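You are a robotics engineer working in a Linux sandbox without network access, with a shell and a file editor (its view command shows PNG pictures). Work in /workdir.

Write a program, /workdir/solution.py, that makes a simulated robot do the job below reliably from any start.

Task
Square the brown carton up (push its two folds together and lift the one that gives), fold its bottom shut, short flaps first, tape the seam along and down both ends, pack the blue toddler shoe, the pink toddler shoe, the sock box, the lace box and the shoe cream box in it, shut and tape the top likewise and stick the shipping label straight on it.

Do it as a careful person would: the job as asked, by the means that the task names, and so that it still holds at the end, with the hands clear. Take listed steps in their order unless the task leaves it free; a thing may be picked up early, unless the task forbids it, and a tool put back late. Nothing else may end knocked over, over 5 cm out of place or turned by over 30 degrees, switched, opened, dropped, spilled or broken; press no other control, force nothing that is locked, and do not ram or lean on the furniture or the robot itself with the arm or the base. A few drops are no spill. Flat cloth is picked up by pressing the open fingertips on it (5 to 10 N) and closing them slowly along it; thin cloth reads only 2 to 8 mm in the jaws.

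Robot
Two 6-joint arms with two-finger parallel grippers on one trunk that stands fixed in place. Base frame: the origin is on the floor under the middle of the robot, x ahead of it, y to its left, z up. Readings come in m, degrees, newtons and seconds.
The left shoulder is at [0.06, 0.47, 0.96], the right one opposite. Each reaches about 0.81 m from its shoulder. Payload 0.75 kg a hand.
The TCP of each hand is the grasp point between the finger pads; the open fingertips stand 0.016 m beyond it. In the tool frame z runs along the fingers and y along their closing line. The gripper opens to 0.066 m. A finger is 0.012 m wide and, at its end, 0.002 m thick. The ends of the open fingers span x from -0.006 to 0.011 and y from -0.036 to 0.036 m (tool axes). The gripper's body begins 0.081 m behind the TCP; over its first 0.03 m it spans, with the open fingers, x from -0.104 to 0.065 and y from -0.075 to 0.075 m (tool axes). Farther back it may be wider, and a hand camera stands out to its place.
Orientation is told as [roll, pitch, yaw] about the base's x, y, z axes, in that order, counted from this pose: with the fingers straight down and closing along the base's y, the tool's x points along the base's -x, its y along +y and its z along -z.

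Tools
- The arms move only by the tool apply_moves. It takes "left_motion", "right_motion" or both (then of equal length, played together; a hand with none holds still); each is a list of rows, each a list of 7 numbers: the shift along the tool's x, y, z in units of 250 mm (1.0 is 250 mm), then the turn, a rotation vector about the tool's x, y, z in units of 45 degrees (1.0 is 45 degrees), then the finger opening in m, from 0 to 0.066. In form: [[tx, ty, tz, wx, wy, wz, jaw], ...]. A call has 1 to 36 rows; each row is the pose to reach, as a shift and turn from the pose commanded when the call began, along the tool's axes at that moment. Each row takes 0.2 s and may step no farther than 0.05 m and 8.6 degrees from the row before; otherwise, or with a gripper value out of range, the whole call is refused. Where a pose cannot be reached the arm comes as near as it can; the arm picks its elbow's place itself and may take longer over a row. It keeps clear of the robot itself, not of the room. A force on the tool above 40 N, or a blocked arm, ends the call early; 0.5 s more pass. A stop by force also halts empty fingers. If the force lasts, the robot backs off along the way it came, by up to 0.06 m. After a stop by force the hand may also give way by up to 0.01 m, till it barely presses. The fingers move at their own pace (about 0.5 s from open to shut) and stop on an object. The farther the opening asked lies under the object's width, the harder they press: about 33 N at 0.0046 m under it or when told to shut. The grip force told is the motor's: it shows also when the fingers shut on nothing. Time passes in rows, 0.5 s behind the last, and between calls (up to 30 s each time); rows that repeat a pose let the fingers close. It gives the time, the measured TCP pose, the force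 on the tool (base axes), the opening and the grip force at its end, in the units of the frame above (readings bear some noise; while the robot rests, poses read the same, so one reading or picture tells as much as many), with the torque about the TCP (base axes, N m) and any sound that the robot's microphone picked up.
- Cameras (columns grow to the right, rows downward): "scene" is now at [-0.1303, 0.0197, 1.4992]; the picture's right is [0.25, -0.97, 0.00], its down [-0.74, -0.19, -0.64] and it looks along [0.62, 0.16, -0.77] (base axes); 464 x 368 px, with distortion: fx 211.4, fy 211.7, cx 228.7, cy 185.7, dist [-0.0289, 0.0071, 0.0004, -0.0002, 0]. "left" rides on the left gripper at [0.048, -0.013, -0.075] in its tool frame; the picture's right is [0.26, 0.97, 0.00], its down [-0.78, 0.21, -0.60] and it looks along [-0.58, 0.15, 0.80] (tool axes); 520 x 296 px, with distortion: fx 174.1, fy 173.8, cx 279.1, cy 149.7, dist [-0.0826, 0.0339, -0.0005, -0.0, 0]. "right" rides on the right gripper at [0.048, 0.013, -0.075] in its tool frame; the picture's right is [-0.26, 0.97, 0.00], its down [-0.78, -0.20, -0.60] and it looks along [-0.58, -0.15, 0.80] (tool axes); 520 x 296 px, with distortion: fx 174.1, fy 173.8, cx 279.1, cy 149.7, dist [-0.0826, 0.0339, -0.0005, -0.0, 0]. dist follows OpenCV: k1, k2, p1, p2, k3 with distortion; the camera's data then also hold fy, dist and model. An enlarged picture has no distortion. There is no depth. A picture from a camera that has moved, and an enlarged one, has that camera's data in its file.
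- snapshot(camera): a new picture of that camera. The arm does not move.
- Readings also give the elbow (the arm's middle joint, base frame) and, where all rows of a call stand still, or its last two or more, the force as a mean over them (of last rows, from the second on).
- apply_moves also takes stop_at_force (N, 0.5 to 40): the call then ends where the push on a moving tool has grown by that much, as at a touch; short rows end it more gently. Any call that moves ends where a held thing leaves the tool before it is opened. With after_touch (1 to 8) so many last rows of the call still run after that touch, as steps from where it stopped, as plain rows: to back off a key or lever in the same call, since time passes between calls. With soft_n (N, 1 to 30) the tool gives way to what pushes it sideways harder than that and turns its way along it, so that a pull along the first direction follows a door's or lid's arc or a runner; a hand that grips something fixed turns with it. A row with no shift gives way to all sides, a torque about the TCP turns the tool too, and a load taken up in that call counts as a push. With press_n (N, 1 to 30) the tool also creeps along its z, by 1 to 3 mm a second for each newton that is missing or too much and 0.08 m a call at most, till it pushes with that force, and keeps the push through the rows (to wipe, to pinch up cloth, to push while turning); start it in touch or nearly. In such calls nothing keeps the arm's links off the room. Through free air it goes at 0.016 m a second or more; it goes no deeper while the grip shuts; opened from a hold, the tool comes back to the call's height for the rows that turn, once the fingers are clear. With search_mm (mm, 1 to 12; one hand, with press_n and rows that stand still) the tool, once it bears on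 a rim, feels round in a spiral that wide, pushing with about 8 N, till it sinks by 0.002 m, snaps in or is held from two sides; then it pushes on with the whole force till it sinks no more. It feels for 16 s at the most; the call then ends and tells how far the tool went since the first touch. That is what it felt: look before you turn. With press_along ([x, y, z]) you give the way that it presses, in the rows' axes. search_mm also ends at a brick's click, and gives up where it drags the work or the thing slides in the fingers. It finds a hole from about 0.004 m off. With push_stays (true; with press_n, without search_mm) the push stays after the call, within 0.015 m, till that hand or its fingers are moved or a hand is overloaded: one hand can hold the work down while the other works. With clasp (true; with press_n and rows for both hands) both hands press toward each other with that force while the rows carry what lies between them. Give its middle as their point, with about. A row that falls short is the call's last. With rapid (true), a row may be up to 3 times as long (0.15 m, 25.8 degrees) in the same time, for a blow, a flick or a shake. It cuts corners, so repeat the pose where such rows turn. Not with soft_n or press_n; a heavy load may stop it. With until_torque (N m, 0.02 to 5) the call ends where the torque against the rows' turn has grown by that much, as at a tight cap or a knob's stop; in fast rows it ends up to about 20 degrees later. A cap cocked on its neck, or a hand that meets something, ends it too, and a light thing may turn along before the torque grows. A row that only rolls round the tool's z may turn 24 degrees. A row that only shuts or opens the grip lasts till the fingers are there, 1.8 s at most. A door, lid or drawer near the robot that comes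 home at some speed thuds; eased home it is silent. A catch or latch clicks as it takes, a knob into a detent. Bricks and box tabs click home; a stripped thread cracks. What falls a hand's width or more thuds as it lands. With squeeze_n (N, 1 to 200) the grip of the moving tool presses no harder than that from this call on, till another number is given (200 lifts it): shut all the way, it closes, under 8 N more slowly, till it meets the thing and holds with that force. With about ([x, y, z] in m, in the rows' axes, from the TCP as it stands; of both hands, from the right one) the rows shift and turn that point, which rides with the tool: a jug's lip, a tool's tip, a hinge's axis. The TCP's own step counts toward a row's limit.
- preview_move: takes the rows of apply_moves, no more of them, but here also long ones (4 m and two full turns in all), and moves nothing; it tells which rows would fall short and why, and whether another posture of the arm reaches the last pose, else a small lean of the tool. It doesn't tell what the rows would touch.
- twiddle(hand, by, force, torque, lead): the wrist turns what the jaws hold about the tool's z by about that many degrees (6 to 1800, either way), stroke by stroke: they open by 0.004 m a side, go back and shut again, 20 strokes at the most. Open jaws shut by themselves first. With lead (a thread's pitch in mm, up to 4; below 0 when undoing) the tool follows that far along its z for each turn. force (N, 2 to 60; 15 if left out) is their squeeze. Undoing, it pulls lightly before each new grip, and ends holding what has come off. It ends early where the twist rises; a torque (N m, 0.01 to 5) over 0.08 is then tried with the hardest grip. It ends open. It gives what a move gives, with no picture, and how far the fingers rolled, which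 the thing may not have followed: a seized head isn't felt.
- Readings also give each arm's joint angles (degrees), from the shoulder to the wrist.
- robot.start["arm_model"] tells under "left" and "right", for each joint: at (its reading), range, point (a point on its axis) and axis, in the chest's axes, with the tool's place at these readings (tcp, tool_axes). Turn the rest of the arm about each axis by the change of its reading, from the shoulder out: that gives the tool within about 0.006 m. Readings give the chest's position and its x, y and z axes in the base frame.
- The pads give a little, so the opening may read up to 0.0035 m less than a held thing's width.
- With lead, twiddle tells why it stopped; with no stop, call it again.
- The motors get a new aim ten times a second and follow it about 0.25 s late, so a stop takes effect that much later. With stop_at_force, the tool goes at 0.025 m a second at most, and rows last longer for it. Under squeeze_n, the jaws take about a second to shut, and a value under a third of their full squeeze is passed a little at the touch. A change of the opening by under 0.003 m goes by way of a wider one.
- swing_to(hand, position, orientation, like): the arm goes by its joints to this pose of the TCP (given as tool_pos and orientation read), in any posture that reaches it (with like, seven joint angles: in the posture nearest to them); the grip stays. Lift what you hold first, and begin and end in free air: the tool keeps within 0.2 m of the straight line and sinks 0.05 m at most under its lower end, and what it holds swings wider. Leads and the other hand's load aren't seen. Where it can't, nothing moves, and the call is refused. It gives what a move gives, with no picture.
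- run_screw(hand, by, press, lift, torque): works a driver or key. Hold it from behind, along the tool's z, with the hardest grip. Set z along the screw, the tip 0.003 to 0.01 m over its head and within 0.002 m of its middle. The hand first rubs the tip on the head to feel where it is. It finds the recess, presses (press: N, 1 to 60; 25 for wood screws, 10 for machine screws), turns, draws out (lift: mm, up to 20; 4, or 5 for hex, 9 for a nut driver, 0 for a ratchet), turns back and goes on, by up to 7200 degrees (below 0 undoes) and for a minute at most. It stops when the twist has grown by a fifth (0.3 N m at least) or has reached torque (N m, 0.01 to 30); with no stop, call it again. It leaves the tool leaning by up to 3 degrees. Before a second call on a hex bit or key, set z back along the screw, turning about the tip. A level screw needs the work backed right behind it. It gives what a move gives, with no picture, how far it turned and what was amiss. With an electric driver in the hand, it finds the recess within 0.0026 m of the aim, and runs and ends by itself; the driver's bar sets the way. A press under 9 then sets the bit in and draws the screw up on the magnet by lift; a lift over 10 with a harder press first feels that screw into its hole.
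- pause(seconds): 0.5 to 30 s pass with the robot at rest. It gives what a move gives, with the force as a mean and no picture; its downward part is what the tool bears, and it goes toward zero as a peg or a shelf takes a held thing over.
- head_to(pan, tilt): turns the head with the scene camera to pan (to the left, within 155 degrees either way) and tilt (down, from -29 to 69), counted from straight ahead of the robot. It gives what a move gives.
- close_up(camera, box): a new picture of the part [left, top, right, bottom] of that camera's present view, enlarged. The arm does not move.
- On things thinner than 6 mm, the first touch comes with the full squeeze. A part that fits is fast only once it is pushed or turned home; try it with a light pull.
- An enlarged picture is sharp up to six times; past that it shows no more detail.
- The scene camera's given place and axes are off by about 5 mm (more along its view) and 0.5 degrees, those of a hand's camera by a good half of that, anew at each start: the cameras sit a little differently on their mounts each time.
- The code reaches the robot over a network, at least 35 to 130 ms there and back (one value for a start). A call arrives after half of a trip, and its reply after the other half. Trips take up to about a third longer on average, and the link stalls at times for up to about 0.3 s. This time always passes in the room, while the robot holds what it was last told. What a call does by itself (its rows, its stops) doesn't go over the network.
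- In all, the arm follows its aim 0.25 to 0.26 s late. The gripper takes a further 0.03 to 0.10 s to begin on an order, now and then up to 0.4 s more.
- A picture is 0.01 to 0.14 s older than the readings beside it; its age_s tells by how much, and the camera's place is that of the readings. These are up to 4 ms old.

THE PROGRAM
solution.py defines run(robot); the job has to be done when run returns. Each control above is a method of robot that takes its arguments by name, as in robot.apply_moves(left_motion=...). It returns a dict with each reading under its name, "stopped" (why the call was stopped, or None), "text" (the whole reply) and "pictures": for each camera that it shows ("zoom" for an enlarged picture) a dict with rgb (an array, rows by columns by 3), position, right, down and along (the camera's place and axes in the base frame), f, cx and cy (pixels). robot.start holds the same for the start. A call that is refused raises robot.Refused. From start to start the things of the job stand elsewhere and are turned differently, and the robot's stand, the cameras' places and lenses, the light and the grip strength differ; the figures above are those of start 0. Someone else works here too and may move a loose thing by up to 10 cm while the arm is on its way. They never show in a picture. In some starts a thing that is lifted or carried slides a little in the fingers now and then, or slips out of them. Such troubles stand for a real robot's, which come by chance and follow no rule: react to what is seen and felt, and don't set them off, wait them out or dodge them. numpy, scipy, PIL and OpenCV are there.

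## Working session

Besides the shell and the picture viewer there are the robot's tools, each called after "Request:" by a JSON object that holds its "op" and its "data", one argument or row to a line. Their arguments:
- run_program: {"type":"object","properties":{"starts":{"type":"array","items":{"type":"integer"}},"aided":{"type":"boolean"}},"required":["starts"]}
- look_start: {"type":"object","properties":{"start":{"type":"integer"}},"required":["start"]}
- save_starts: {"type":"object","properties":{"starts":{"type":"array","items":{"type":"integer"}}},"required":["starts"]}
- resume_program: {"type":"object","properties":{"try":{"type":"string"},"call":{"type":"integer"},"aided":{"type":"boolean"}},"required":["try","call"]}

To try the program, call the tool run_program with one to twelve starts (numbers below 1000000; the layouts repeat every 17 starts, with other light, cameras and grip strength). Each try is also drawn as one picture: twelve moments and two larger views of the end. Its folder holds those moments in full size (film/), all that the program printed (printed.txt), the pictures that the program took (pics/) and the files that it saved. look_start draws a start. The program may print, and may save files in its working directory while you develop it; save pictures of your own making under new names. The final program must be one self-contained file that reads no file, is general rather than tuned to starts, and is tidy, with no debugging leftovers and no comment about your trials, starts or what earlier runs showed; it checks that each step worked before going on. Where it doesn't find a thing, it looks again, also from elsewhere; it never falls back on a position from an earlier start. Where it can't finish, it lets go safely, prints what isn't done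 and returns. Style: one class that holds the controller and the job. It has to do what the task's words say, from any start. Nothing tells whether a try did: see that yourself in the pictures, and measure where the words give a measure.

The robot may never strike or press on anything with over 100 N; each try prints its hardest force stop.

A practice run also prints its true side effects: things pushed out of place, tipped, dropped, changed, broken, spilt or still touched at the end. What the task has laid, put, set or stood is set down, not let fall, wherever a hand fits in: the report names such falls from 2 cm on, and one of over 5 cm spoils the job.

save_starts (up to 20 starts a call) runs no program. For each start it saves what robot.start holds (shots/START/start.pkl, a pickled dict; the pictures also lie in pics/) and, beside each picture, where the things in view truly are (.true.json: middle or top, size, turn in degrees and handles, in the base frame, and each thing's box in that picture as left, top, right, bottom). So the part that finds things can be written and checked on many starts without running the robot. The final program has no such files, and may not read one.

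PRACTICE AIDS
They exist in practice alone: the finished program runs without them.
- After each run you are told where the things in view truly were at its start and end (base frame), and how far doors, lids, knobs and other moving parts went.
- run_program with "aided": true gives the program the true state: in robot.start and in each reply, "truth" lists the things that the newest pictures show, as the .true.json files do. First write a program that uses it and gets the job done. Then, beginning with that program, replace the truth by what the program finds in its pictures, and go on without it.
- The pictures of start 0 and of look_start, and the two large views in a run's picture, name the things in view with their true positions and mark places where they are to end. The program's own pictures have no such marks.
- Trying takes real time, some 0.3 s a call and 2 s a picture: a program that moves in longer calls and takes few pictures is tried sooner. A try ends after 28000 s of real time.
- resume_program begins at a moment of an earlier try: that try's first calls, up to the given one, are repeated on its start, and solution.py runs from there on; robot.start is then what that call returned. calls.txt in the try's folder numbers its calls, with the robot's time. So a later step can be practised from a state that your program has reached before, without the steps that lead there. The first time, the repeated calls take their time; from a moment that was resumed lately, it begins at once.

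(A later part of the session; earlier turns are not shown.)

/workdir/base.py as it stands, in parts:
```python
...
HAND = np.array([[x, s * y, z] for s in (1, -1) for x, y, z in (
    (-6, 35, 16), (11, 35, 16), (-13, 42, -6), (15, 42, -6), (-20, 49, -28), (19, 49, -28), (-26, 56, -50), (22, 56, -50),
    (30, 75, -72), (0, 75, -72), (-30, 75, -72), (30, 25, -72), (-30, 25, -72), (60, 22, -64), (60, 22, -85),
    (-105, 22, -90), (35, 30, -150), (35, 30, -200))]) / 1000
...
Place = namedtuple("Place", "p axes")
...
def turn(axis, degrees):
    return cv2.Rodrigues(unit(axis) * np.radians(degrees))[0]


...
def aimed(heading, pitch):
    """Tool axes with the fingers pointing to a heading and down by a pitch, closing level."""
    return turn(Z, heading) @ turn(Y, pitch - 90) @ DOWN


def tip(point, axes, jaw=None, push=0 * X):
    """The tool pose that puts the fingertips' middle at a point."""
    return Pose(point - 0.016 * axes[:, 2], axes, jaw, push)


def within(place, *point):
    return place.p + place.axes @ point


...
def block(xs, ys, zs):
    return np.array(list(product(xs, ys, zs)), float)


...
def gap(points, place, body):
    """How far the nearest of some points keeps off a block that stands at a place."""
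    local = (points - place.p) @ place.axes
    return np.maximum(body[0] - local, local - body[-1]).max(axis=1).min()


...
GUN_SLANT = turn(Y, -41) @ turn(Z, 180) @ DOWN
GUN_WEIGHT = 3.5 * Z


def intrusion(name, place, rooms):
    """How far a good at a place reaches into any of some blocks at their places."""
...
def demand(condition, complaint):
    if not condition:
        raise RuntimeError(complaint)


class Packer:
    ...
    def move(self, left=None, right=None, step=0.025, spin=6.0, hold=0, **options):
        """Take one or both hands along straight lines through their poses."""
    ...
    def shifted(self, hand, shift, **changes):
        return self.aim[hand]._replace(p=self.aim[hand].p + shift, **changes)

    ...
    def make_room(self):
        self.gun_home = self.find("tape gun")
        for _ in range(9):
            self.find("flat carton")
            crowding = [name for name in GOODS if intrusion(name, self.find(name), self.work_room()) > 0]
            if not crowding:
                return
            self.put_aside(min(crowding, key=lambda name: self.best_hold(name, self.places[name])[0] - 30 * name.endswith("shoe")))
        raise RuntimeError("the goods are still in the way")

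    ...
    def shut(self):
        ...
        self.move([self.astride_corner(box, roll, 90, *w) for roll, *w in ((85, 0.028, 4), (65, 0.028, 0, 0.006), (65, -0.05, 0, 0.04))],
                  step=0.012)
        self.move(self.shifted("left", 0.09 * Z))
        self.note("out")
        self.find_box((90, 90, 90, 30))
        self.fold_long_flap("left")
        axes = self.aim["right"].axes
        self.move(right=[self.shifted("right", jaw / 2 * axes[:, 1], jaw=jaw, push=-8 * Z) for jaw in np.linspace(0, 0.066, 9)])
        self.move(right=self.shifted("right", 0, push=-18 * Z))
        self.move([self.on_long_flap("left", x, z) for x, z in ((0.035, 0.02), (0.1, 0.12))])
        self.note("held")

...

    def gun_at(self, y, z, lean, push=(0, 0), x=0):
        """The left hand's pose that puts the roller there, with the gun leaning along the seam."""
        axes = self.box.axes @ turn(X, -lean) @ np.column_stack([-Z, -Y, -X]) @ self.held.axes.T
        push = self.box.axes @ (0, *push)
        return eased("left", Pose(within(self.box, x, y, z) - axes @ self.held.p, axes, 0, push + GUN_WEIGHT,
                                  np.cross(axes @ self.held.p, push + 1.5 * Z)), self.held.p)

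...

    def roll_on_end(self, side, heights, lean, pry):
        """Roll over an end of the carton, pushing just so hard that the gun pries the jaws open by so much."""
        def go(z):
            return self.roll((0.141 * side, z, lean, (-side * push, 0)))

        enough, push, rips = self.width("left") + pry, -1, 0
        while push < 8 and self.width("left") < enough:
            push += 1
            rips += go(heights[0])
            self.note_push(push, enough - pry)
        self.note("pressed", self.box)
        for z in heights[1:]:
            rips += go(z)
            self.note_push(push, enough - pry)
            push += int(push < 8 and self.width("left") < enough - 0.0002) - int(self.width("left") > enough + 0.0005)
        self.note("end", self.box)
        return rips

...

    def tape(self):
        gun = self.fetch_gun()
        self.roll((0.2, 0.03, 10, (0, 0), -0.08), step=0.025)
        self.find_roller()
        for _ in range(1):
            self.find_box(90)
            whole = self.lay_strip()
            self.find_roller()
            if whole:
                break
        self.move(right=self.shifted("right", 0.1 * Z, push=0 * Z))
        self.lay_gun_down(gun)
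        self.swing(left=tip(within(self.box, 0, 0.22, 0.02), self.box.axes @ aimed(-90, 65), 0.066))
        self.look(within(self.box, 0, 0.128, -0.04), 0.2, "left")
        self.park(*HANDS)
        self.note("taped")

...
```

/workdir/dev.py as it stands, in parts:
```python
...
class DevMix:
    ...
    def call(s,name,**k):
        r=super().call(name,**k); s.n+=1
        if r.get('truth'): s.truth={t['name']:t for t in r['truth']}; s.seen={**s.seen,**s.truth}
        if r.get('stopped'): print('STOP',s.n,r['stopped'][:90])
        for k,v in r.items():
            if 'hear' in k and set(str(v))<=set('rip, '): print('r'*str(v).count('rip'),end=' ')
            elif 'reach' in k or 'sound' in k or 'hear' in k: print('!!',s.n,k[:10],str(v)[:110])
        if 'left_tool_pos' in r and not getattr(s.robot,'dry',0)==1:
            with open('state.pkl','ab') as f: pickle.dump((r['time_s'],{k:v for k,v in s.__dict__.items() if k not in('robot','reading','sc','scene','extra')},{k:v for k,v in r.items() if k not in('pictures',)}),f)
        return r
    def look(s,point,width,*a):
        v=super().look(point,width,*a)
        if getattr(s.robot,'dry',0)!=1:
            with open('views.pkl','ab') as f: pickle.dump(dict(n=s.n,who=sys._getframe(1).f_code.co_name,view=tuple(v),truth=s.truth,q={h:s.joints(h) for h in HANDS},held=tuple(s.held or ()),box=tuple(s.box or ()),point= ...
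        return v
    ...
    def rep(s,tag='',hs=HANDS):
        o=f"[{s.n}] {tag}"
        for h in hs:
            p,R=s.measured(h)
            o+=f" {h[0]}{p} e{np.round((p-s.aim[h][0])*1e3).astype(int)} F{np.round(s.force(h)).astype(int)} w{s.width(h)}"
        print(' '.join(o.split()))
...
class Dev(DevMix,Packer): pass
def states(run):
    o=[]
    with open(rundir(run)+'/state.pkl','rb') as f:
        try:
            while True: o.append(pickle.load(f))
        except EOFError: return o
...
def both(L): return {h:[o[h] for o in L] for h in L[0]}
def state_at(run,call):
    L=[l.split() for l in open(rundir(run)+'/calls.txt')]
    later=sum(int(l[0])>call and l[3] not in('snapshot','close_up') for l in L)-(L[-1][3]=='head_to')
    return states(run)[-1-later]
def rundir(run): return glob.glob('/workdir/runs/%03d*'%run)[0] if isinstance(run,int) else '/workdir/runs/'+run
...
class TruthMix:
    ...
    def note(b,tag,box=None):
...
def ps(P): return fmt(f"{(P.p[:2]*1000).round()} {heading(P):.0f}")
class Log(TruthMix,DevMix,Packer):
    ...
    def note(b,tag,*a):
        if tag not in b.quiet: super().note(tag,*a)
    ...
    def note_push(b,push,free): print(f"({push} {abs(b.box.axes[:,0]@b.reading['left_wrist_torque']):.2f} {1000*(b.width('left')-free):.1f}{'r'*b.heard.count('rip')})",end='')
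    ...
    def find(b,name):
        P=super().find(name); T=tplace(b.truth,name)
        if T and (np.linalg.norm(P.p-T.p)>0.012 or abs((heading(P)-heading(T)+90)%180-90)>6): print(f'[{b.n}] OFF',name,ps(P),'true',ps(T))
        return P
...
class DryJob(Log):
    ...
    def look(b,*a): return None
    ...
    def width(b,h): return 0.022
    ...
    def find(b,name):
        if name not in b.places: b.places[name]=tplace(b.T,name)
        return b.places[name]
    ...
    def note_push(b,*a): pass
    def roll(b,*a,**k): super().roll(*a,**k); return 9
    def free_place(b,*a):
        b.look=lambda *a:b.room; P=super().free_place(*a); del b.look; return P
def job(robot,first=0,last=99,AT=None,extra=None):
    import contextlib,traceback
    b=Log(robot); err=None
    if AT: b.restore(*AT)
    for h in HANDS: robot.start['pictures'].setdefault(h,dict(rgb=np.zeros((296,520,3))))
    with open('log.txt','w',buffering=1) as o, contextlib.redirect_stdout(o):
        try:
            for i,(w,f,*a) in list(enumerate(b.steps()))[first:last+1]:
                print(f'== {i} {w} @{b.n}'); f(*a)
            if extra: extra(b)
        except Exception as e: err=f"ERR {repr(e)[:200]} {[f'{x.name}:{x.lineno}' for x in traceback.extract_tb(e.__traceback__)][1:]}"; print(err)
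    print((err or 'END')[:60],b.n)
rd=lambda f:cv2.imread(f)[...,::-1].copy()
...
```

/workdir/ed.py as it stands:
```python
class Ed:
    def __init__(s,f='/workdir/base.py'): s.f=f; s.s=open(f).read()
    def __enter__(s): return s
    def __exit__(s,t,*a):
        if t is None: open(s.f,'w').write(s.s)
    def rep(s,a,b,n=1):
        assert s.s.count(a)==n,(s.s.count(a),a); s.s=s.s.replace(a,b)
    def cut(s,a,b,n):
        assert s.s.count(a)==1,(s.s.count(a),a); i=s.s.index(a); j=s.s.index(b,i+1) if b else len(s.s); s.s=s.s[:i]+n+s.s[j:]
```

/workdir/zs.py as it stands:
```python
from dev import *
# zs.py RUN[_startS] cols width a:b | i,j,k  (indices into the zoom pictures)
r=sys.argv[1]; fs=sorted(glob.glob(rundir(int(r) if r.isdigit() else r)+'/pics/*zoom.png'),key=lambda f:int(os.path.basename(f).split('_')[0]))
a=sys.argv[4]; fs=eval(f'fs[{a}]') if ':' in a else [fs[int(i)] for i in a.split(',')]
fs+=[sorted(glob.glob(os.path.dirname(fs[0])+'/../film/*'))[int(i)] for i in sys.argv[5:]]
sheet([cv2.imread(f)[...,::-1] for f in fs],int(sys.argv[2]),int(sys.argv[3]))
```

Request:
{"op": "resume_program", "data": {
  "try": "090_start8",
  "call": 319,
  "aided": true
}}

```text
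start 8: the program ran to its end; ended at 720 s after 78 calls; force stops 0; side effects: pk carton back bottom is still touched; pk carton front bottom is still touched; pk gun is still touched; picture: runs/092_start8/film.png
truly, at the start (base frame, m): blue toddler shoe middle [0.275, -0.291, 0.781], turned 180.0 degrees; brown carton inside top [0.421, 0.277, 0.828], turned -100.0 degrees; pink toddler shoe middle [0.538, -0.223, 0.781], turned -116.0 degrees; sock box middle [0.354, -0.202, 0.756], turned 101.0 degrees; lace box middle [0.338, -0.096, 0.752], turned -157.0 degrees; shoe cream box middle [0.44, -0.072, 0.757], turned 133.0 degrees; shipping label middle [0.697, 0.328, 0.815], turned -101.0 degrees; brown carton right bottom flap middle [0.341, 0.077, 0.745], turned to -0.0 degrees (shut 90.0, open 0.0); brown carton back bottom flap middle [0.344, 0.118, 0.752], turned to 0.0 degrees (shut 90.0, open 0.0); brown carton back wall middle [0.441, 0.101, 0.752], turned to 178.0 degrees (shut 90.0, open 0.0); brown carton back top flap middle [0.539, 0.085, 0.752], turned to 0.0 degrees (shut 90.0, open 0.0); brown carton front bottom flap middle [0.372, 0.285, 0.742], turned to 0.0 degrees (shut 90.0, open 0.0); brown carton left bottom flap middle [0.383, 0.324, 0.749], turned to 0.0 degrees (shut 90.0, open 0.0); brown carton left wall middle [0.476, 0.308, 0.749], turned to 2.0 degrees (shut 90.0, open 0.0); carton leaflet middle [0.737, -0.011, 0.873], turned -90.0 degrees; brown carton front top flap middle [0.567, 0.252, 0.742], turned to 0.0 degrees (shut 90.0, open 0.0)
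truly, at the end (base frame, m): brown carton middle [0.28, 0.152, 0.881], turned -133.0 degrees; blue toddler shoe middle [0.275, -0.291, 0.781], turned 180.0 degrees; brown carton inside top [0.344, 0.093, 0.931], turned -133.0 degrees; pink toddler shoe middle [0.538, -0.223, 0.781], turned -116.0 degrees; sock box middle [0.354, -0.202, 0.756], turned 101.0 degrees; lace box middle [0.596, -0.352, 0.752], turned 180.0 degrees; shoe cream box middle [0.448, -0.354, 0.757], turned -104.0 degrees; shipping label middle [0.697, 0.328, 0.815], turned -101.0 degrees; brown carton back bottom flap middle [0.379, 0.066, 0.937], turned to 90.3 degrees (shut 90.0, open 0.0); red tape gun middle [0.219, -0.06, 1.067], turned -5.0 degrees; brown carton front bottom flap middle [0.312, 0.123, 0.937], turned to 90.3 degrees (shut 90.0, open 0.0); brown carton back wall middle [0.41, 0.037, 0.881], turned to 88.6 degrees (shut 90.0, open 0.0); brown carton right bottom flap middle [0.288, 0.034, 0.933], turned to 90.0 degrees (shut 90.0, open 0.0); brown carton right wall middle [0.259, 0.002, 0.881], turned to 91.3 degrees (shut 90.0, open 0.0); brown carton left top flap middle [0.432, 0.187, 0.786], turned to -0.0 degrees (shut 90.0, open 0.0); brown carton front top flap middle [0.283, 0.15, 0.783], turned to 4.6 degrees (shut 90.0, open 0.0)
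truly, parts that move: brown carton right bottom flap turns from 90 (shut) to 0 (open) degrees: -0 at the start, -0 to 90 on the way, 90 at the end; brown carton back bottom flap turns from 90 (shut) to 0 (open) degrees: 0 at the start, 0 to 90.3 on the way, 90.3 at the end; brown carton back wall turns from 90 (shut) to 0 (open) degrees: 178 at the start, 88.6 to 178 on the way, 88.6 at the end; brown carton back top flap turns from 90 (shut) to 0 (open) degrees: 0 at the start, 0 to 0 on the way, 0 at the end; brown carton front bottom flap turns from 90 (shut) to 0 (open) degrees: 0 at the start, 0 to 90.3 on the way, 90.3 at the end; brown carton left bottom flap turns from 90 (shut) to 0 (open) degrees: 0 at the start, 0 to 90 on the way, 90 at the end; brown carton left wall turns from 90 (shut) to 0 (open) degrees: 2 at the start, 2 to 91.4 on the way, 91.3 at the end; brown carton front top flap turns from 90 (shut) to 0 (open) degrees: 0 at the start, 0 to 4.6 on the way, 4.6 at the end
06:36:53
ERR RuntimeError('the tape does not stick') ['tape:1194', 'l 397
```

```bash
cd /workdir; ./lg 92 60 | sed 's/ box\[.*b[0-9]* L/ L/'
```

```text
092_start8
== 6 tape @320
 glance [-4 -2] 1 [0.72 0.07]
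 glance [-0 2] 2 [0.74 0.05]
held [148 32 120] true [154 30 117] 1
 box [354 92] -44 true [346 94] -43
(0 0.03 0.0)(1 0.29 0.0)(2 0.42 0.0)(3 0.49 0.3)(4 0.59 0.3)(5 0.72 0.6)[362] pressed L e[1 2 -0] F[2 -6 -5] w22 roller[1 -140 -57] lean-6 si
(5 0.66 0.6)(5 0.64 0.6)(5 0.59 0.6)(5 0.52 1.0)[367] end L e[3 6 2] F[-3 -0 -6] w23 roller[7 -140 -1] lean-6 side1 inhand[154 15 119] M-0.52 w22
(0 0.04 0.0)(1 0.42 0.0)(2 0.40 0.0)(3 0.59 0.3)(4 0.61 0.3)(5 0.62 0.6)(6 0.72 1.3)[376] pressed L e[4 6 -1] F[6 -8 -5] w23 roller[16 -141 -
(6 0.58 1.3)(6 0.58 1.3)(6 0.56 1.3)(6 0.47 1.3)[381] end L e[5 10 4] F[-4 1 -6] w23 roller[17 -141 -2] lean-4 side3 inhand[150 7 126] M-0.47 w23
(0 0.04 0.0)(1 0.19 0.0)(2 0.43 0.0)(3 0.56 0.0)(4 0.67 0.3)(5 0.61 0.6)(6 0.74 1.0)(7 0.68 1.3)(8 0.87 1.3)[392] pressed L e[5 9 -0] F[3 -8 
(8 0.87 1.7)(8 0.94 1.7)(8 0.90 1.7)(8 0.84 1.7)[397] end L e[5 10 0] F[-3 -2 -7] w24 roller[26 -141 -9] lean-3 side5 inhand[146 5 136] M-0.84 w2
ERR RuntimeError('the tape does not stick') ['tape:1194', 'lay_strip:1167', 'demand:437']
```

```bash
cd /workdir && export OMP_NUM_THREADS=1; sed -i 's/cut -c1-190/sed "s# box\\[.* L e# L e#"/' lg; cat > lg <<'EOF'
#!/bin/bash
# lg RUN[_startS] [lines]
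for d in /workdir/runs/$( [[ $1 == *_* ]] && echo $1 || printf '%03d*' $1); do echo $(basename $d); sed '/roller/s/ box\[.* L e/ e/' $d/log.txt | cut -c1-260 | tail -${2:-60}; done
EOF
grep -o "pressed.*" runs/092*/log.txt | sed 's/box.* L e/e/'; python zs.py 92 3 520 -6:
```

```text
pressed e[1 2 -0] F[2 -6 -5] w22 roller[1 -140 -57] lean-6 side-0 inhand[157 18 116] M-0.72 w22.4
pressed e[4 6 -1] F[6 -8 -5] w23 roller[16 -141 -61] lean-5 side3 inhand[150 11 128] M-0.72 w23.1
pressed e[5 9 -0] F[3 -8 -4] w23 roller[26 -142 -64] lean-3 side5 inhand[146 4 136] M-0.87 w23.1
```

View /workdir/pics/a.png

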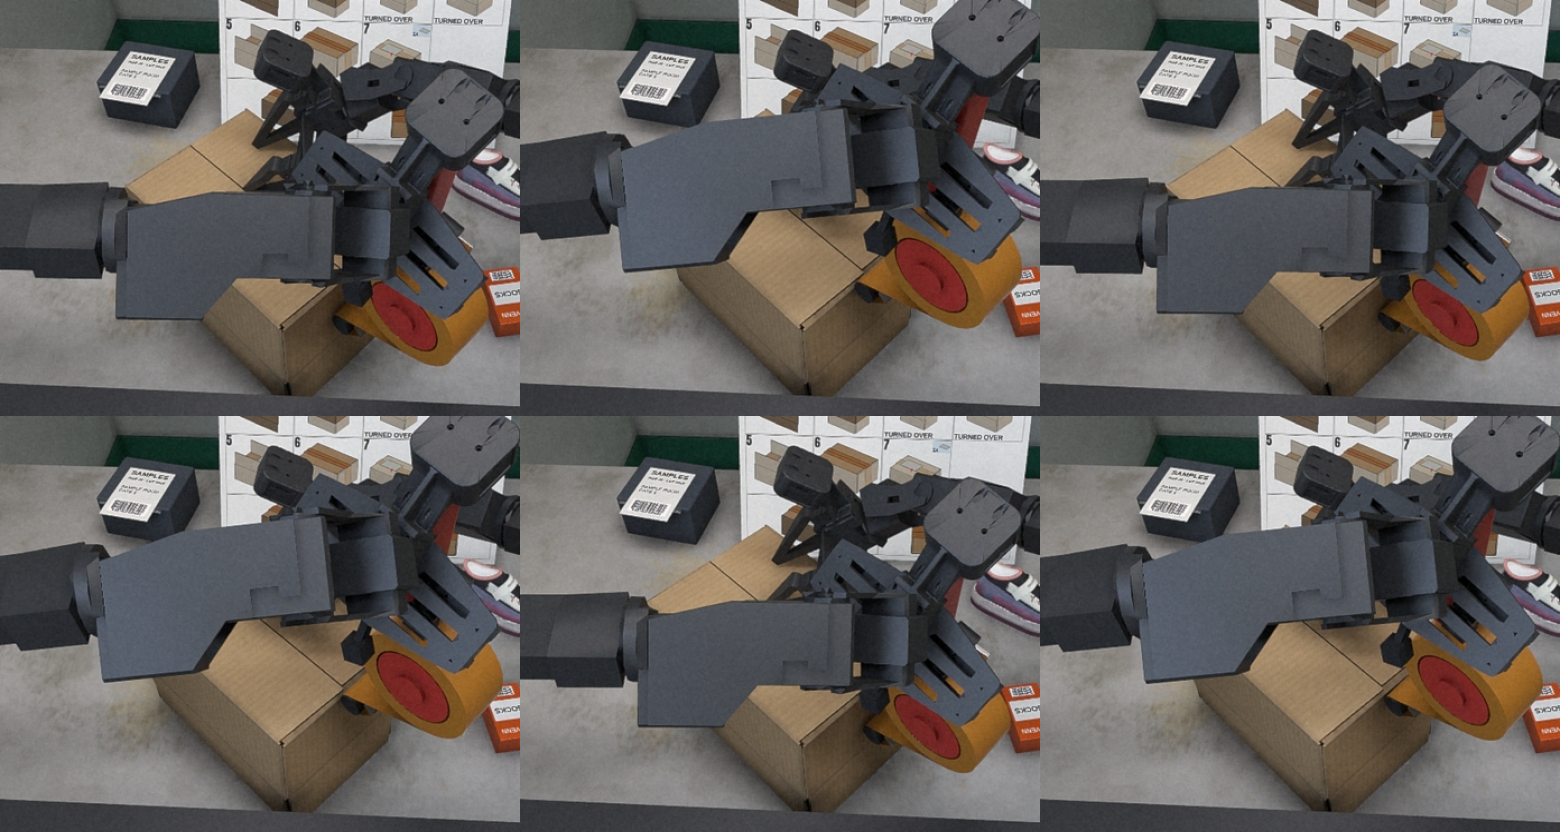

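```bash
cd /workdir && for r in 085 086 088; do echo == $r; (cat runs/${r}_*/log.txt 2>/dev/null|| cat runs/${r}_*/printed.txt) | sed 's/ box\[.* L e/ e/' | grep -E "roller|heard" | cut -c1-130 | head -22; done; echo == 054; cut -c1-125 runs/054*/printed.txt | head -24
```

```text
== 085
[317] F1 e[0 -2 -5] F[-2 0 -7] w22 roller[-5 -141 -14] lean-49 side-1 inhand[167 43 107] M-0.35 w21.8
[321] F2 L e[1 -1 4] F[-6 7 -6] w22 roller[-3 -142 -7] lean-49 side-1 inhand[167 41 107] M-0.41 w21.8
[325] F3 e[2 -1 -6] F[-1 -3 -6] w22 roller[-3 -142 -19] lean-48 side-1 inhand[168 38 108] M-0.62 w21.8
[329] F4 e[3 0 -5] F[-3 -1 -6] w22 roller[-4 -141 -19] lean-48 side-1 inhand[169 35 107] M-0.61 w21.8
!! 332 heard rip
[333] F5 e[4 3 -3] F[-3 2 -6] w22 roller[-7 -143 -21] lean-46 side-2 inhand[171 30 104] M-0.68 w22.3
!! 334 heard rip
[335] up L e[5 3 -5] F[4 -11 -5] w22 roller[-6 -141 -9] lean-46 side-2 inhand[171 32 105] M-0.63 w22.3
[337] up L e[4 -1 -10] F[6 -13 -3] w22 roller[-6 -142 -7] lean-42 side-2 inhand[170 31 103] M-0.18 w22.3
[339] up L e[-2 -6 -10] F[6 -12 -2] w22 roller[-13 -142 -10] lean-30 side-2 inhand[171 30 103] M-0.30 w22.3
[341] up L e[-7 -15 -14] F[5 -9 -3] w22 roller[-19 -141 -13] lean-19 side-3 inhand[170 31 102] M-0.50 w22.3
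[343] up L e[-8 -17 -14] F[5 -10 -2] w23 roller[7 -146 -18] lean-10 side1 inhand[156 18 124] M-0.63 w22.7
== 086
[308] F2 e[-2 -2 0] F[-0 -4 -6] w22 roller[-4 -141 -32] lean-3 side0 inhand[163 41 98] M-0.52 w21.8
[312] F3 L e[-1 1 -1] F[1 -3 -9] w22 roller[5 -143 -35] lean-1 side1 inhand[160 36 106] M-0.62 w21.8
[316] F4 L e[1 3 -0] F[1 -4 -8] w22 roller[4 -142 -36] lean-1 side1 inhand[163 33 104] M-0.72 w22.3
!! 317 heard rip
!! 318 heard snap
!! 319 heard rip
[320] F5 L e[2 6 -1] F[0 -5 -8] w22 roller[5 -142 -38] lean-0 side1 inhand[165 28 105] M-0.72 w22.5
!! 321 heard rip
[322] F8 L e[4 12 -1] F[0 -7 -7] w24 roller[5 -141 -30] lean2 side1 inhand[167 19 105] M-0.94 w23.5
!! 323 heard snap
== 088
[307] free e[0 -0 4] F[-6 7 -6] w22 roller[-2 -161 -18] lean-22 side1 inhand[140 43 130] M0.02 w21.8
[309] F4 L e[2 1 -3] F[6 -11 -3] w22 roller[-3 -142 -28] lean-21 side1 inhand[141 39 128] M-0.61 w21.8
!! 310 heard rip
[311] F8 e[6 9 -3] F[5 -12 -2] w23 roller[-4 -141 -35] lean-18 side-0 inhand[147 27 127] M-0.97 w22.7
!! 312 heard rip
[313] F12 e[11 19 -4] F[1 -8 -5] w24 roller[-7 -143 -40] lean-15 side-3 inhand[153 12 122] M-1.28 w24.1
[315] F16 e[17 39 -4] F[5 -10 -4] w26 roller[-18 -149 -38] lean-11 side-12 inhand[172 -4 92] M-1.25 w25.6
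[317] F20 e[18 57 -5] F[0 -7 -6] w27 roller[-3 -145 -39] lean-10 side-14 inhand[168 -10 96] M-1.24 w26.9
[319] F24 e[23 76 -4] F[4 -7 -4] w27 roller[-5 -149 -36] lean-10 side-15 inhand[170 -13 93] M-1.12 w26.9
!! 320 heard snap
[349] free L e[0 2 3] F[-5 5 -6] w22 roller[25 -197 -17] lean-22 side-2 inhand[163 44 95] M0.02 w21.8
[351] F4 L e[9 18 -4] F[6 -5 -3] w22 roller[25 -160 -26] lean-24 side-4 inhand[164 42 93] M-0.07 w21.8
[353] F8 L e[12 29 -3] F[3 -5 -6] w22 roller[24 -145 -21] lean-25 side-4 inhand[165 42 91] M-0.32 w21.8
[355] F12 L e[11 29 -2] F[4 -8 -3] w22 roller[24 -145 -21] lean-25 side-4 inhand[165 39 92] M-0.75 w21.8
[357] F16 L e[16 44 -3] F[5 -10 -4] w24 roller[16 -144 -28] lean-20 side-8 inhand[173 21 82] M-0.96 w23.5
!! 358 heard rip
[359] F20 L e[20 59 -3] F[4 -9 -4] w25 roller[-2 -146 -29] lean-16 side-15 inhand[181 5 61] M-1.07 w25.0
[361] F24 L e[23 71 -2] F[0 -7 -4] w26 roller[-10 -146 -30] lean-12 side-18 inhand[185 -10 50] M-1.19 w26.5
!! 362 heard snap
== 054
[96] l[0.449 0.393 0.764] e[-1 3 -2] F[-3 0 3] w0.0227 r[0.379 0.119 0.956] e[0 0 7] F[ 1 1 11] w0.0659
[96]  c[0.357 0.112 0.881] yaw-44 ax[ 0.  0. -1.] bbf=90 bw=92 fbf=90 lbf=90 rbf=90 rw=88
[98] tilt roller[0.535 0.369 0.763] u[ 0.52 0.1 -0.85] w[0.84 0.14 0.53] inhand[168. 44. 95.] [-50. 7. 169.] fit0
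[99] lift roller[0.534 0.372 0.837] u[ 0.5 0.11 -0.86] w[0.84 0.18 0.52] inhand[169. 43. 95.] [-51. 4. 170.] fit1
[   8.   18.   82.   10.  104. -155.]
[100] up roller[-70 219 33] lean8 side2 inhand[158 47 101] e[ 0 2 -2] F[ 3 4 -2] M[ 0.1 -0 -0.1] w0.0218 box[0 0 0] [90.3, 89
[102] over roller[ -3 -164 -28] lean-36 side1 inhand[162 45 102] e[ 2 -0 -3] F[-4 7 -6] M[-0.2 -0 0 ] w0.0218 box[ 1 -0 0] [9
[105] pre roller[ -2 -159 -59] lean-50 side-1 inhand[162 46 102] e[-0 -0 -4] F[-4 8 -5] M[-0.3 -0 -0 ] w0.0218 box[ 1 -0 0] [
[101.  48.  56. -70.  80.  48.]
[106] touch roller[ -2 -141 -64] lean-50 side-1 inhand[162 45 102] e[ 0 -1 -10] F[ 5 -9 -6] M[-0.2 0.1 0.1] w0.0218 box[ 1 -0
!! 108 heard rip
[108] 4 roller[ -2 -142 -53] lean-50 side-1 inhand[162 41 102] e[ 1 0 -10] F[ 1 -5 -8] M[-0.7 -0.1 -0.1] w0.0218 box[ 1 0 -0]
[110] 5 roller[ -4 -142 -43] lean-49 side-1 inhand[164 39 101] e[ 1 1 -10] F[ 1 -5 -8] M[-0.8 -0.1 -0.2] w0.0221 box[ 1 0 -0]
!! 112 heard rip
[112] 5 roller[ -2 -143 -32] lean-49 side-1 inhand[164 37 102] e[ 3 0 -10] F[-1 -4 -8] M[-0.7 -0.1 -0.1] w0.0221 box[ 1 0 -0]
[114] 5 roller[ -2 -142 -20] lean-49 side-1 inhand[164 38 102] e[ 2 1 -10] F[-1 -5 -7] M[-0.7 -0.1 -0.1] w0.0221 box[ 1 0 -0]
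[114] l[ 0.145 -0.116 1.019] e[ 2 -1 -10] F[-4 -3 -8] w0.0221 r[0.378 0.119 0.956] e[-1 0 7] F[ 1 2 13] w0.0659
[114]  c[0.358 0.111 0.881] yaw-44 ax[ 0.  0. -1.] bbf=90 bw=92 fbf=90 lbf=90 rbf=90 rw=88
!! 115 heard rip
[117] edge roller[ -5 -109 20] lean-14 side-2 inhand[163 43 98] e[ 2 -1 -5] F[ 5 -5 -2] M[ 0 -0 0] w0.0218 box[-0 -0 0] [90.3
!! 118 heard rip
[118] top roller[ -1 -89 12] lean1 side-1 inhand[159 43 100] e[-0 -7 -4] F[ 3 -6 3] M[-0.1 -0 -0 ] w0.0218 box[-0 -0 0] [90.3
!! 119 heard rip
!! 121 heard rip, rip, rip, rip
```

```bash
cd /workdir && export OMP_NUM_THREADS=1; sed -n '350,358p' runs/092_start8/calls.txt; cat > solution.py <<'EOF'
import sys
sys.path.insert(0,'/workdir')
from dev import *
def ex(b):
    box=b.box
    def at(y,z,lean,psi,F):
        P=within(box,0,y,z); b.box=Place(P,box.axes@turn(Z,-psi)); g=b.gun_at(0,0,lean,(F,0)); b.box=box; return g
    for lean,psi in ((-8,6),(-25,5),(-40,4),(-25,0),(-40,0),(-8,12),(-25,10),(-8,0)):
        b.move(at(-0.156,-0.06,lean,psi,0),step=0.015); print(f'\nlean {lean} psi {psi}:',end='')
        for i,F in enumerate((1,2,3,4,5,6,7.5,9,11)):
            b.heard=''; b.move(at(-0.141,-0.06+0.0055*i,lean,psi,F),step=0.005); b.note_push(F,0.0218)
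            if 'rip' in b.heard: break
        b.note('x',box); b.at(within(box,0,-0.135,-0.03),0.16)
        b.move(at(-0.15,-0.06+0.005*i,lean,psi,0),step=0.01)
def run(robot):
    print(time.strftime('%T'))
    if robot.start.get('time_s',999)>100: job(robot,6,5,('092_start8',353),ex)
EOF
```

```text
350 674.4 s pause
351 674.5 s close_up
352 674.8 s close_up
353 680.3 s apply_moves
354 682.3 s apply_moves
355 683.5 s apply_moves
356 684.3 s apply_moves
357 685.1 s apply_moves
358 685.9 s apply_moves
```

Request:
{"op": "resume_program", "data": {
  "try": "092_start8",
  "call": 353,
  "aided": true
}}

```text
start 8: the program ran to its end; ended at 682 s after 2 calls; force stops 0; side effects: pk carton back bottom is still touched; pk carton front bottom is still touched; pk gun is still touched; picture: runs/093_start8/film.png
truly, at the start (base frame, m): blue toddler shoe middle [0.275, -0.291, 0.781], turned 180.0 degrees; brown carton inside top [0.421, 0.277, 0.828], turned -100.0 degrees; pink toddler shoe middle [0.538, -0.223, 0.781], turned -116.0 degrees; sock box middle [0.354, -0.202, 0.756], turned 101.0 degrees; lace box middle [0.338, -0.096, 0.752], turned -157.0 degrees; shoe cream box middle [0.44, -0.072, 0.757], turned 133.0 degrees; shipping label middle [0.697, 0.328, 0.815], turned -101.0 degrees; brown carton right bottom flap middle [0.341, 0.077, 0.745], turned to -0.0 degrees (shut 90.0, open 0.0); brown carton back bottom flap middle [0.344, 0.118, 0.752], turned to 0.0 degrees (shut 90.0, open 0.0); brown carton back wall middle [0.441, 0.101, 0.752], turned to 178.0 degrees (shut 90.0, open 0.0); brown carton back top flap middle [0.539, 0.085, 0.752], turned to 0.0 degrees (shut 90.0, open 0.0); brown carton front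 bottom flap middle [0.372, 0.285, 0.742], turned to 0.0 degrees (shut 90.0, open 0.0); brown carton left bottom flap middle [0.383, 0.324, 0.749], turned to 0.0 degrees (shut 90.0, open 0.0); brown carton left wall middle [0.476, 0.308, 0.749], turned to 2.0 degrees (shut 90.0, open 0.0); carton leaflet middle [0.737, -0.011, 0.873], turned -90.0 degrees; brown carton front top flap middle [0.567, 0.252, 0.742], turned to 0.0 degrees (shut 90.0, open 0.0)
truly, at the end (base frame, m): brown carton middle [0.281, 0.152, 0.881], turned -133.0 degrees; blue toddler shoe middle [0.275, -0.291, 0.781], turned 180.0 degrees; brown carton inside top [0.344, 0.093, 0.931], turned -133.0 degrees; pink toddler shoe middle [0.538, -0.223, 0.781], turned -116.0 degrees; lace box middle [0.596, -0.352, 0.752], turned 180.0 degrees; shoe cream box middle [0.448, -0.354, 0.757], turned -104.0 degrees; shipping label middle [0.697, 0.328, 0.815], turned -101.0 degrees; brown carton back bottom flap middle [0.379, 0.066, 0.937], turned to 90.3 degrees (shut 90.0, open 0.0); brown carton left bottom flap middle [0.404, 0.155, 0.933], turned to 90.0 degrees (shut 90.0, open 0.0); red tape gun middle [0.149, -0.142, 1.051], turned 50.0 degrees; brown carton front bottom flap middle [0.312, 0.123, 0.937], turned to 90.3 degrees (shut 90.0, open 0.0); brown carton back wall middle [0.411, 0.037, 0.881], turned to 88.6 degrees (shut 90.0, open 0.0); brown carton left wall middle [0.432, 0.187, 0.881], turned to 91.4 degrees (shut 90.0, open 0.0); brown carton right bottom flap middle [0.288, 0.034, 0.933], turned to 90.0 degrees (shut 90.0, open 0.0); brown carton right wall middle [0.259, 0.001, 0.881], turned to 91.4 degrees (shut 90.0, open 0.0); brown carton front top flap middle [0.283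, 0.15, 0.783], turned to 4.6 degrees (shut 90.0, open 0.0)
truly, parts that move: brown carton right bottom flap turns from 90 (shut) to 0 (open) degrees: -0 at the start, -0 to 90 on the way, 90 at the end; brown carton back bottom flap turns from 90 (shut) to 0 (open) degrees: 0 at the start, 0 to 90.3 on the way, 90.3 at the end; brown carton back wall turns from 90 (shut) to 0 (open) degrees: 178 at the start, 88.6 to 178 on the way, 88.6 at the end; brown carton back top flap turns from 90 (shut) to 0 (open) degrees: 0 at the start, 0 to 0 on the way, 0 at the end; brown carton front bottom flap turns from 90 (shut) to 0 (open) degrees: 0 at the start, 0 to 90.3 on the way, 90.3 at the end; brown carton left bottom flap turns from 90 (shut) to 0 (open) degrees: 0 at the start, 0 to 90 on the way, 90 at the end; brown carton left wall turns from 90 (shut) to 0 (open) degrees: 2 at the start, 2 to 91.4 on the way, 91.4 at the end; brown carton front top flap turns from 90 (shut) to 0 (open) degrees: 0 at the start, 0 to 4.6 on the way, 4.6 at the end
06:49:59
ERR RuntimeError('the left hand falls short in row 7 (row 7: 355
```

```bash
cd /workdir; head -1 runs/093*/printed.txt; ./lg 93 60
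```

```text
06:49:59
093_start8
!! 355 left hand  row 7 (row 7: the arm is stretched; short by 0.004 m and 0.0 degrees)
ERR RuntimeError('the left hand falls short in row 7 (row 7: the arm is stretched; short by 0.004 m and 0.0 degrees)') ['ex:9', 'move:526', 'demand:437']
```

```bash
cd /workdir && export OMP_NUM_THREADS=1; cat > /tmp/e.py <<'EOF'
import sys; sys.path.insert(0,'/workdir')
from ed import Ed
with Ed('dev.py') as e:
    e.rep("        r=super().call(name,**k); s.n+=1\n","        s.dump(); r=super().call(name,**k); s.n+=1\n")
    e.cut("        if 'left_tool_pos' in r and not getattr(s.robot,'dry',0)==1:","    def look(s,point,width,*a):","""        return r
    def dump(s):
        if getattr(s.robot,'dry',0)!=1:
            with open('state2.pkl','ab') as f: pickle.dump((s.n,{k:v for k,v in s.__dict__.items() if k not in('robot','reading','sc','scene','extra')},{k:v for k,v in s.reading.items() if k not in('pictures','text')}),f)
""")
    e.rep("""def states(run):
    o=[]
    with open(rundir(run)+'/state.pkl','rb') as f:""","""def states(run):
    o=[]
    with open(glob.glob(rundir(run)+'/state*.pkl')[0],'rb') as f:""")
    e.rep("""def state_at(run,call):
""","""def state_at(run,call):
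    if os.path.exists(rundir(run)+'/state2.pkl'): return [s for s in states(run) if s[0]==call][-1]
""")
    e.rep("    return states(run)[-1-later]","    return states(run)[-1-later+('092' in rundir(run))]")
    e.rep("    print((err or 'END')[:60],b.n)","    b.dump(); print((err or 'END')[:60],b.n)")
EOF
python /tmp/e.py
```

```text
(no output)
```

Request:
{"op": "resume_program", "data": {
  "try": "092_start8",
  "call": 353,
  "aided": true
}}

```text
start 8: the program ran to its end; ended at 770 s after 93 calls; force stops 0; side effects: pk carton back bottom is still touched; pk carton front bottom is still touched; pk gun is still touched; picture: runs/094_start8/film.png
truly, at the start (base frame, m): blue toddler shoe middle [0.275, -0.291, 0.781], turned 180.0 degrees; brown carton inside top [0.421, 0.277, 0.828], turned -100.0 degrees; pink toddler shoe middle [0.538, -0.223, 0.781], turned -116.0 degrees; sock box middle [0.354, -0.202, 0.756], turned 101.0 degrees; lace box middle [0.338, -0.096, 0.752], turned -157.0 degrees; shoe cream box middle [0.44, -0.072, 0.757], turned 133.0 degrees; shipping label middle [0.697, 0.328, 0.815], turned -101.0 degrees; brown carton right bottom flap middle [0.341, 0.077, 0.745], turned to -0.0 degrees (shut 90.0, open 0.0); brown carton back bottom flap middle [0.344, 0.118, 0.752], turned to 0.0 degrees (shut 90.0, open 0.0); brown carton back wall middle [0.441, 0.101, 0.752], turned to 178.0 degrees (shut 90.0, open 0.0); brown carton back top flap middle [0.539, 0.085, 0.752], turned to 0.0 degrees (shut 90.0, open 0.0); brown carton front bottom flap middle [0.372, 0.285, 0.742], turned to 0.0 degrees (shut 90.0, open 0.0); brown carton left bottom flap middle [0.383, 0.324, 0.749], turned to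 0.0 degrees (shut 90.0, open 0.0); brown carton left wall middle [0.476, 0.308, 0.749], turned to 2.0 degrees (shut 90.0, open 0.0); carton leaflet middle [0.737, -0.011, 0.873], turned -90.0 degrees; brown carton front top flap middle [0.567, 0.252, 0.742], turned to 0.0 degrees (shut 90.0, open 0.0)
truly, at the end (base frame, m): brown carton middle [0.28, 0.152, 0.881], turned -133.0 degrees; blue toddler shoe middle [0.275, -0.291, 0.781], turned 180.0 degrees; brown carton inside top [0.343, 0.093, 0.931], turned -133.0 degrees; pink toddler shoe middle [0.538, -0.223, 0.781], turned -116.0 degrees; sock box middle [0.354, -0.202, 0.756], turned 101.0 degrees; lace box middle [0.596, -0.352, 0.752], turned 180.0 degrees; shoe cream box middle [0.448, -0.354, 0.757], turned -104.0 degrees; shipping label middle [0.697, 0.328, 0.815], turned -101.0 degrees; brown carton back bottom flap middle [0.378, 0.067, 0.937], turned to 90.3 degrees (shut 90.0, open 0.0); brown carton front bottom flap middle [0.311, 0.123, 0.937], turned to 90.3 degrees (shut 90.0, open 0.0); red tape gun middle [0.196, -0.072, 1.046], turned -5.0 degrees; brown carton back wall middle [0.41, 0.037, 0.881], turned to 88.7 degrees (shut 90.0, open 0.0); brown carton right bottom flap middle [0.287, 0.034, 0.933], turned to 90.0 degrees (shut 90.0, open 0.0); brown carton right wall middle [0.258, 0.002, 0.881], turned to 91.3 degrees (shut 90.0, open 0.0); brown carton back top flap middle [0.412, 0.035, 0.783], turned to -3.8 degrees (shut 90.0, open 0.0); brown carton front top flap middle [0.282, 0.15, 0.783], turned to 4.8 degrees (shut 90.0, open 0.0)
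truly, parts that move: brown carton right bottom flap turns from 90 (shut) to 0 (open) degrees: -0 at the start, -0 to 90 on the way, 90 at the end; brown carton back bottom flap turns from 90 (shut) to 0 (open) degrees: 0 at the start, 0 to 90.3 on the way, 90.3 at the end; brown carton back wall turns from 90 (shut) to 0 (open) degrees: 178 at the start, 88.6 to 178 on the way, 88.7 at the end; brown carton back top flap turns from 90 (shut) to 0 (open) degrees: 0 at the start, -3.8 to 0 on the way, -3.8 at the end; brown carton front bottom flap turns from 90 (shut) to 0 (open) degrees: 0 at the start, 0 to 90.3 on the way, 90.3 at the end; brown carton left bottom flap turns from 90 (shut) to 0 (open) degrees: 0 at the start, 0 to 90 on the way, 90 at the end; brown carton left wall turns from 90 (shut) to 0 (open) degrees: 2 at the start, 2 to 91.3 on the way, 91.3 at the end; brown carton front top flap turns from 90 (shut) to 0 (open) degrees: 0 at the start, 0 to 4.8 on the way, 4.8 at the end
06:52:25
END 446
```

```bash
cd /workdir; ./lg 94 60 | cut -c1-250
```

```text
094_start8

lean -8 psi 6:(1 0.26 0.0)(2 0.45 0.0)(3 0.51 0.3)(4 0.58 0.6)(5 0.75 1.0)(6 0.70 1.7)(7.5 0.73 1.7)r (9 1.02 2.0r)[365] x e[7 12 0] F[0 -5 -7] w24 roller[7 -141 -30] lean-3 side2 inhand[156 2 120] M-1.03 w23.8
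!! 368 heard snap

lean -25 psi 5:(1 0.13 0.3)(2 0.36 0.3)(3 0.61 0.3)(4 0.60 0.6)(5 0.63 0.6)(6 0.78 1.0)(7.5 0.93 1.3)(9 1.18 1.7)r (11 1.18 3.0r)[378] x e[10 16 -0] F[-0 -5 -8] w25 roller[12 -142 -34] lean-18 side4 inhand[154 -9 124] M-1.18 w24.8

lean -40 psi 4:!! 382 heard snap
(1 0.16 0.6)(2 0.16 0.6)(3 0.36 0.6)(4 0.52 0.6)(5 0.60 0.6)r (6 0.65 0.6r)[388] x e[4 4 -1] F[2 -7 -6] w22 roller[16 -142 -50] lean-35 side7 inhand[150 7 128] M-0.66 w22.4
!! 391 heard snap

lean -25 psi 0:(1 0.08 0.6)(2 0.07 0.6)(3 0.26 0.6)(4 0.38 0.6)(5 0.59 0.6)(6 0.70 0.6)r (7.5 0.92 1.0r)[399] x L e[4 6 1] F[-2 -3 -7] w23 roller[15 -142 -41] lean-21 side4 inhand[151 6 129] M-0.92 w22.8

lean -40 psi 0:!! 403 heard snap
(1 0.15 0.6)(2 0.24 0.6)(3 0.39 0.6)(4 0.58 0.6)(5 0.62 0.6)(6 0.74 0.6)r (7.5 0.94 1.0r)[410] x L e[3 4 0] F[-2 -1 -7] w23 roller[16 -142 -45] lean-35 side4 inhand[151 6 129] M-0.94 w22.8
!! 413 heard snap

lean -8 psi 12:(1 0.06 0.6)(2 0.04 0.6)(3 0.33 0.6)(4 0.52 0.6)(5 0.58 0.6)(6 0.68 0.6)r (7.5 1.15 1.0r)[421] x e[5 8 1] F[1 -6 -6] w23 roller[9 -142 -40] lean-3 side4 inhand[156 6 128] M-1.15 w22.8
!! 424 heard snap

lean -25 psi 10:(1 0.06 0.6)(2 0.09 0.6)(3 0.41 0.6)(4 0.58 0.6)(5 0.62 0.6)r (6 0.90 0.6r)[431] x e[4 6 -1] F[0 -4 -7] w22 roller[13 -142 -49] lean-20 side7 inhand[153 7 129] M-0.90 w22.4
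!! 434 heard snap

lean -8 psi 0:(1 0.09 0.6)(2 0.08 0.6)(3 0.21 0.6)(4 0.41 0.6)(5 0.59 0.6)(6 0.66 0.6)(7.5 0.95 1.0)(9 1.14 1.3)r (11 1.19 2.7r)[444] x e[7 15 1] F[-1 -6 -8] w24 roller[13 -142 -31] lean-2 side3 inhand[159 -6 126] M-1.19 w24.5
```

```bash
cd /workdir && export OMP_NUM_THREADS=1
cat > /tmp/e.py <<'EOF'
import sys; sys.path.insert(0,'/workdir')
from ed import Ed
with Ed() as e:
    e.rep('''    def gun_at(self, y, z, lean, push=(0, 0), x=0):
        """The left hand's pose that puts the roller there, with the gun leaning along the seam."""
        axes = self.box.axes @ turn(X, -lean)''','''    def gun_at(self, y, z, lean, push=(0, 0), x=0, yaw=0):
        """The left hand's pose that puts the roller there, with the gun leaning along the seam."""
        axes = self.box.axes @ turn(Z, yaw) @ turn(X, -lean)''')
    e.cut('    def roll_on_end(','    def tape(self):','''    def roll_on_end(self, side, way, push, silent):
        """Roll over an end by (height, lean, yaw), pushing harder while no tape unrolls; tell at what heights some did."""
        rips = []
        for z, lean, yaw in way:
            silent += 1
            if self.roll((0.141 * side, z, lean, (-side * push, 0), 0, yaw), step=0.007):
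                rips, silent = rips + [z], 0
            self.note_push(push, 0.0218)
            if silent > 5 and self.width("left") < HANDLE + 0.0025:
                push = min(13, push + 1.5)
        self.note("end", self.box)
        return rips

    def flattest_lean(self, z):
        """The lean at the far end that loads the grip least and keeps the hand off the label's feeder."""
        poses = {lean: self.gun_at(0.141, z, lean) for lean in range(82, 64, -1)}
        return next((lean for lean, pose in poses.items()
                     if gap(pose.p + HAND @ pose.axes.T, self.places["label"], FEEDER_ROOM) > 0), 64)

    def lay_strip(self):
        """Tape up the near end, along the seam and down the far end; tell whether it was heard to stick all the way."""
        self.roll((0.08, 0.07, -15, (0, 0), -0.08), (-0.11, 0.07, -15, (0, 0), -0.08), (-0.165, 0.04, -15),
                  (-0.156, -0.06, -26, (0, 0), 0, -8), step=0.025)
        near = self.roll_on_end(-1, np.linspace((-0.06, -26, -8), (0, -20, -8), 13), 5.5, 5)
        demand(near, "the tape does not stick")
        self.roll((-0.138, 0.024, -12))
        self.note("corner", self.box)
        edge = -0.118 + 25 * (self.width("left") - HANDLE)  # the gun may stay cocked in the jaws
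        top = self.roll((edge, 0.022, -12), (edge, 0.0125, -12, (0, -7)), (-0.085, 0.0125, -15, (0, -8)))
        self.note("on", self.box)
        if self.aim["right"].jaw:
            aside = tip(within(self.box, 0.062, 0, 0.02), self.box.axes @ aimed(140, 40), 0)
            self.move(right=[self.shifted("right", 0.02 * Z, push=0 * Z), aside, aside._replace(p=aside.p - 0.02 * Z, push=-21 * Z)])
        top += self.roll((-0.055, 0.0125, 0, (0, -8)), (0, 0.012, 15, (0, -8)), (0.11, 0.012, 42, (0, -8)))
        self.note("top", self.box)
        self.roll((0.128, 0.012, 50, (0, -7)), (0.143, 0.012, 66), (0.147, -0.003, 80))
        way = [(z, self.flattest_lean(z), 0) for z in np.linspace(-0.006, -0.056, 11)]
        far = self.roll_on_end(1, way, 6.5, 1)
        for lean in (55, 46, 38, 30, 22):
            self.roll((0.141, -0.056, lean, (-3, 0)))
            if "snap" in self.heard:
                break
        self.note("cut", self.box)
        self.roll((0.16, -0.045, lean), (0.17, 0.02, 20), (0.2, 0.03, 10, (0, 0), -0.08), step=0.025)
        return near[0] < -0.028 and top >= 8 and min(far, default=0) < -0.028

''')
    e.rep('''GUN_WEIGHT = 3.5 * Z
''','''GUN_WEIGHT = 3.5 * Z
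HANDLE = 0.0218  # as the jaws read it
FEEDER_ROOM = block([-0.08, 0.11], [-0.085, 0.085], [-0.1, 0.015])
''')
    e.rep('''        self.gun_home = self.find("tape gun")
''','''        self.gun_home = self.find("tape gun")
        self.find("label")
''')
    e.rep('self.shifted("right", 0, push=-18 * Z)','self.shifted("right", 0, push=-21 * Z)')
with Ed('dev.py') as e:
    e.rep("super().roll(*a,**k); return 9","super().roll(*a,**k); return 9\n    def flattest_lean(b,z):\n        l=super().flattest_lean(z)\n        if z<-0.055 and l<82: print('ERR lean',l,ps(b.places['label']))\n        return l")
EOF
python /tmp/e.py; time python dryall.py
```

```text
0: ERR lean 73 [694 450] 29 moves 5
1:  moves 4
2: ERR lean 77 [671 300] 37 moves 2
3: ERR lean 79 [700 300] -14 moves 2
4: ERR lean 70 [583 336] -12 moves 2
5: ERR lean 78 [608 234] 1 moves 3
6: ERR lean 78 [694 284] 37 moves 2
7: ERR lean 72 [653 347] -31 moves 3
8: ERR lean 77 [697 328] -11 moves 2
9: ERR lean 78 [654 247] 20 moves 1
10: ERR lean 70 [585 335] 0 moves 1
11:  moves 2
12:  moves 3
13:  moves 3
14: ERR lean 78 [685 235] 0 moves 1
15:  moves 2
16: ERR lean 78 [709 279] 9 moves 2
real	1m43.654s
user	3m17.649s
sys	0m0.393s
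```

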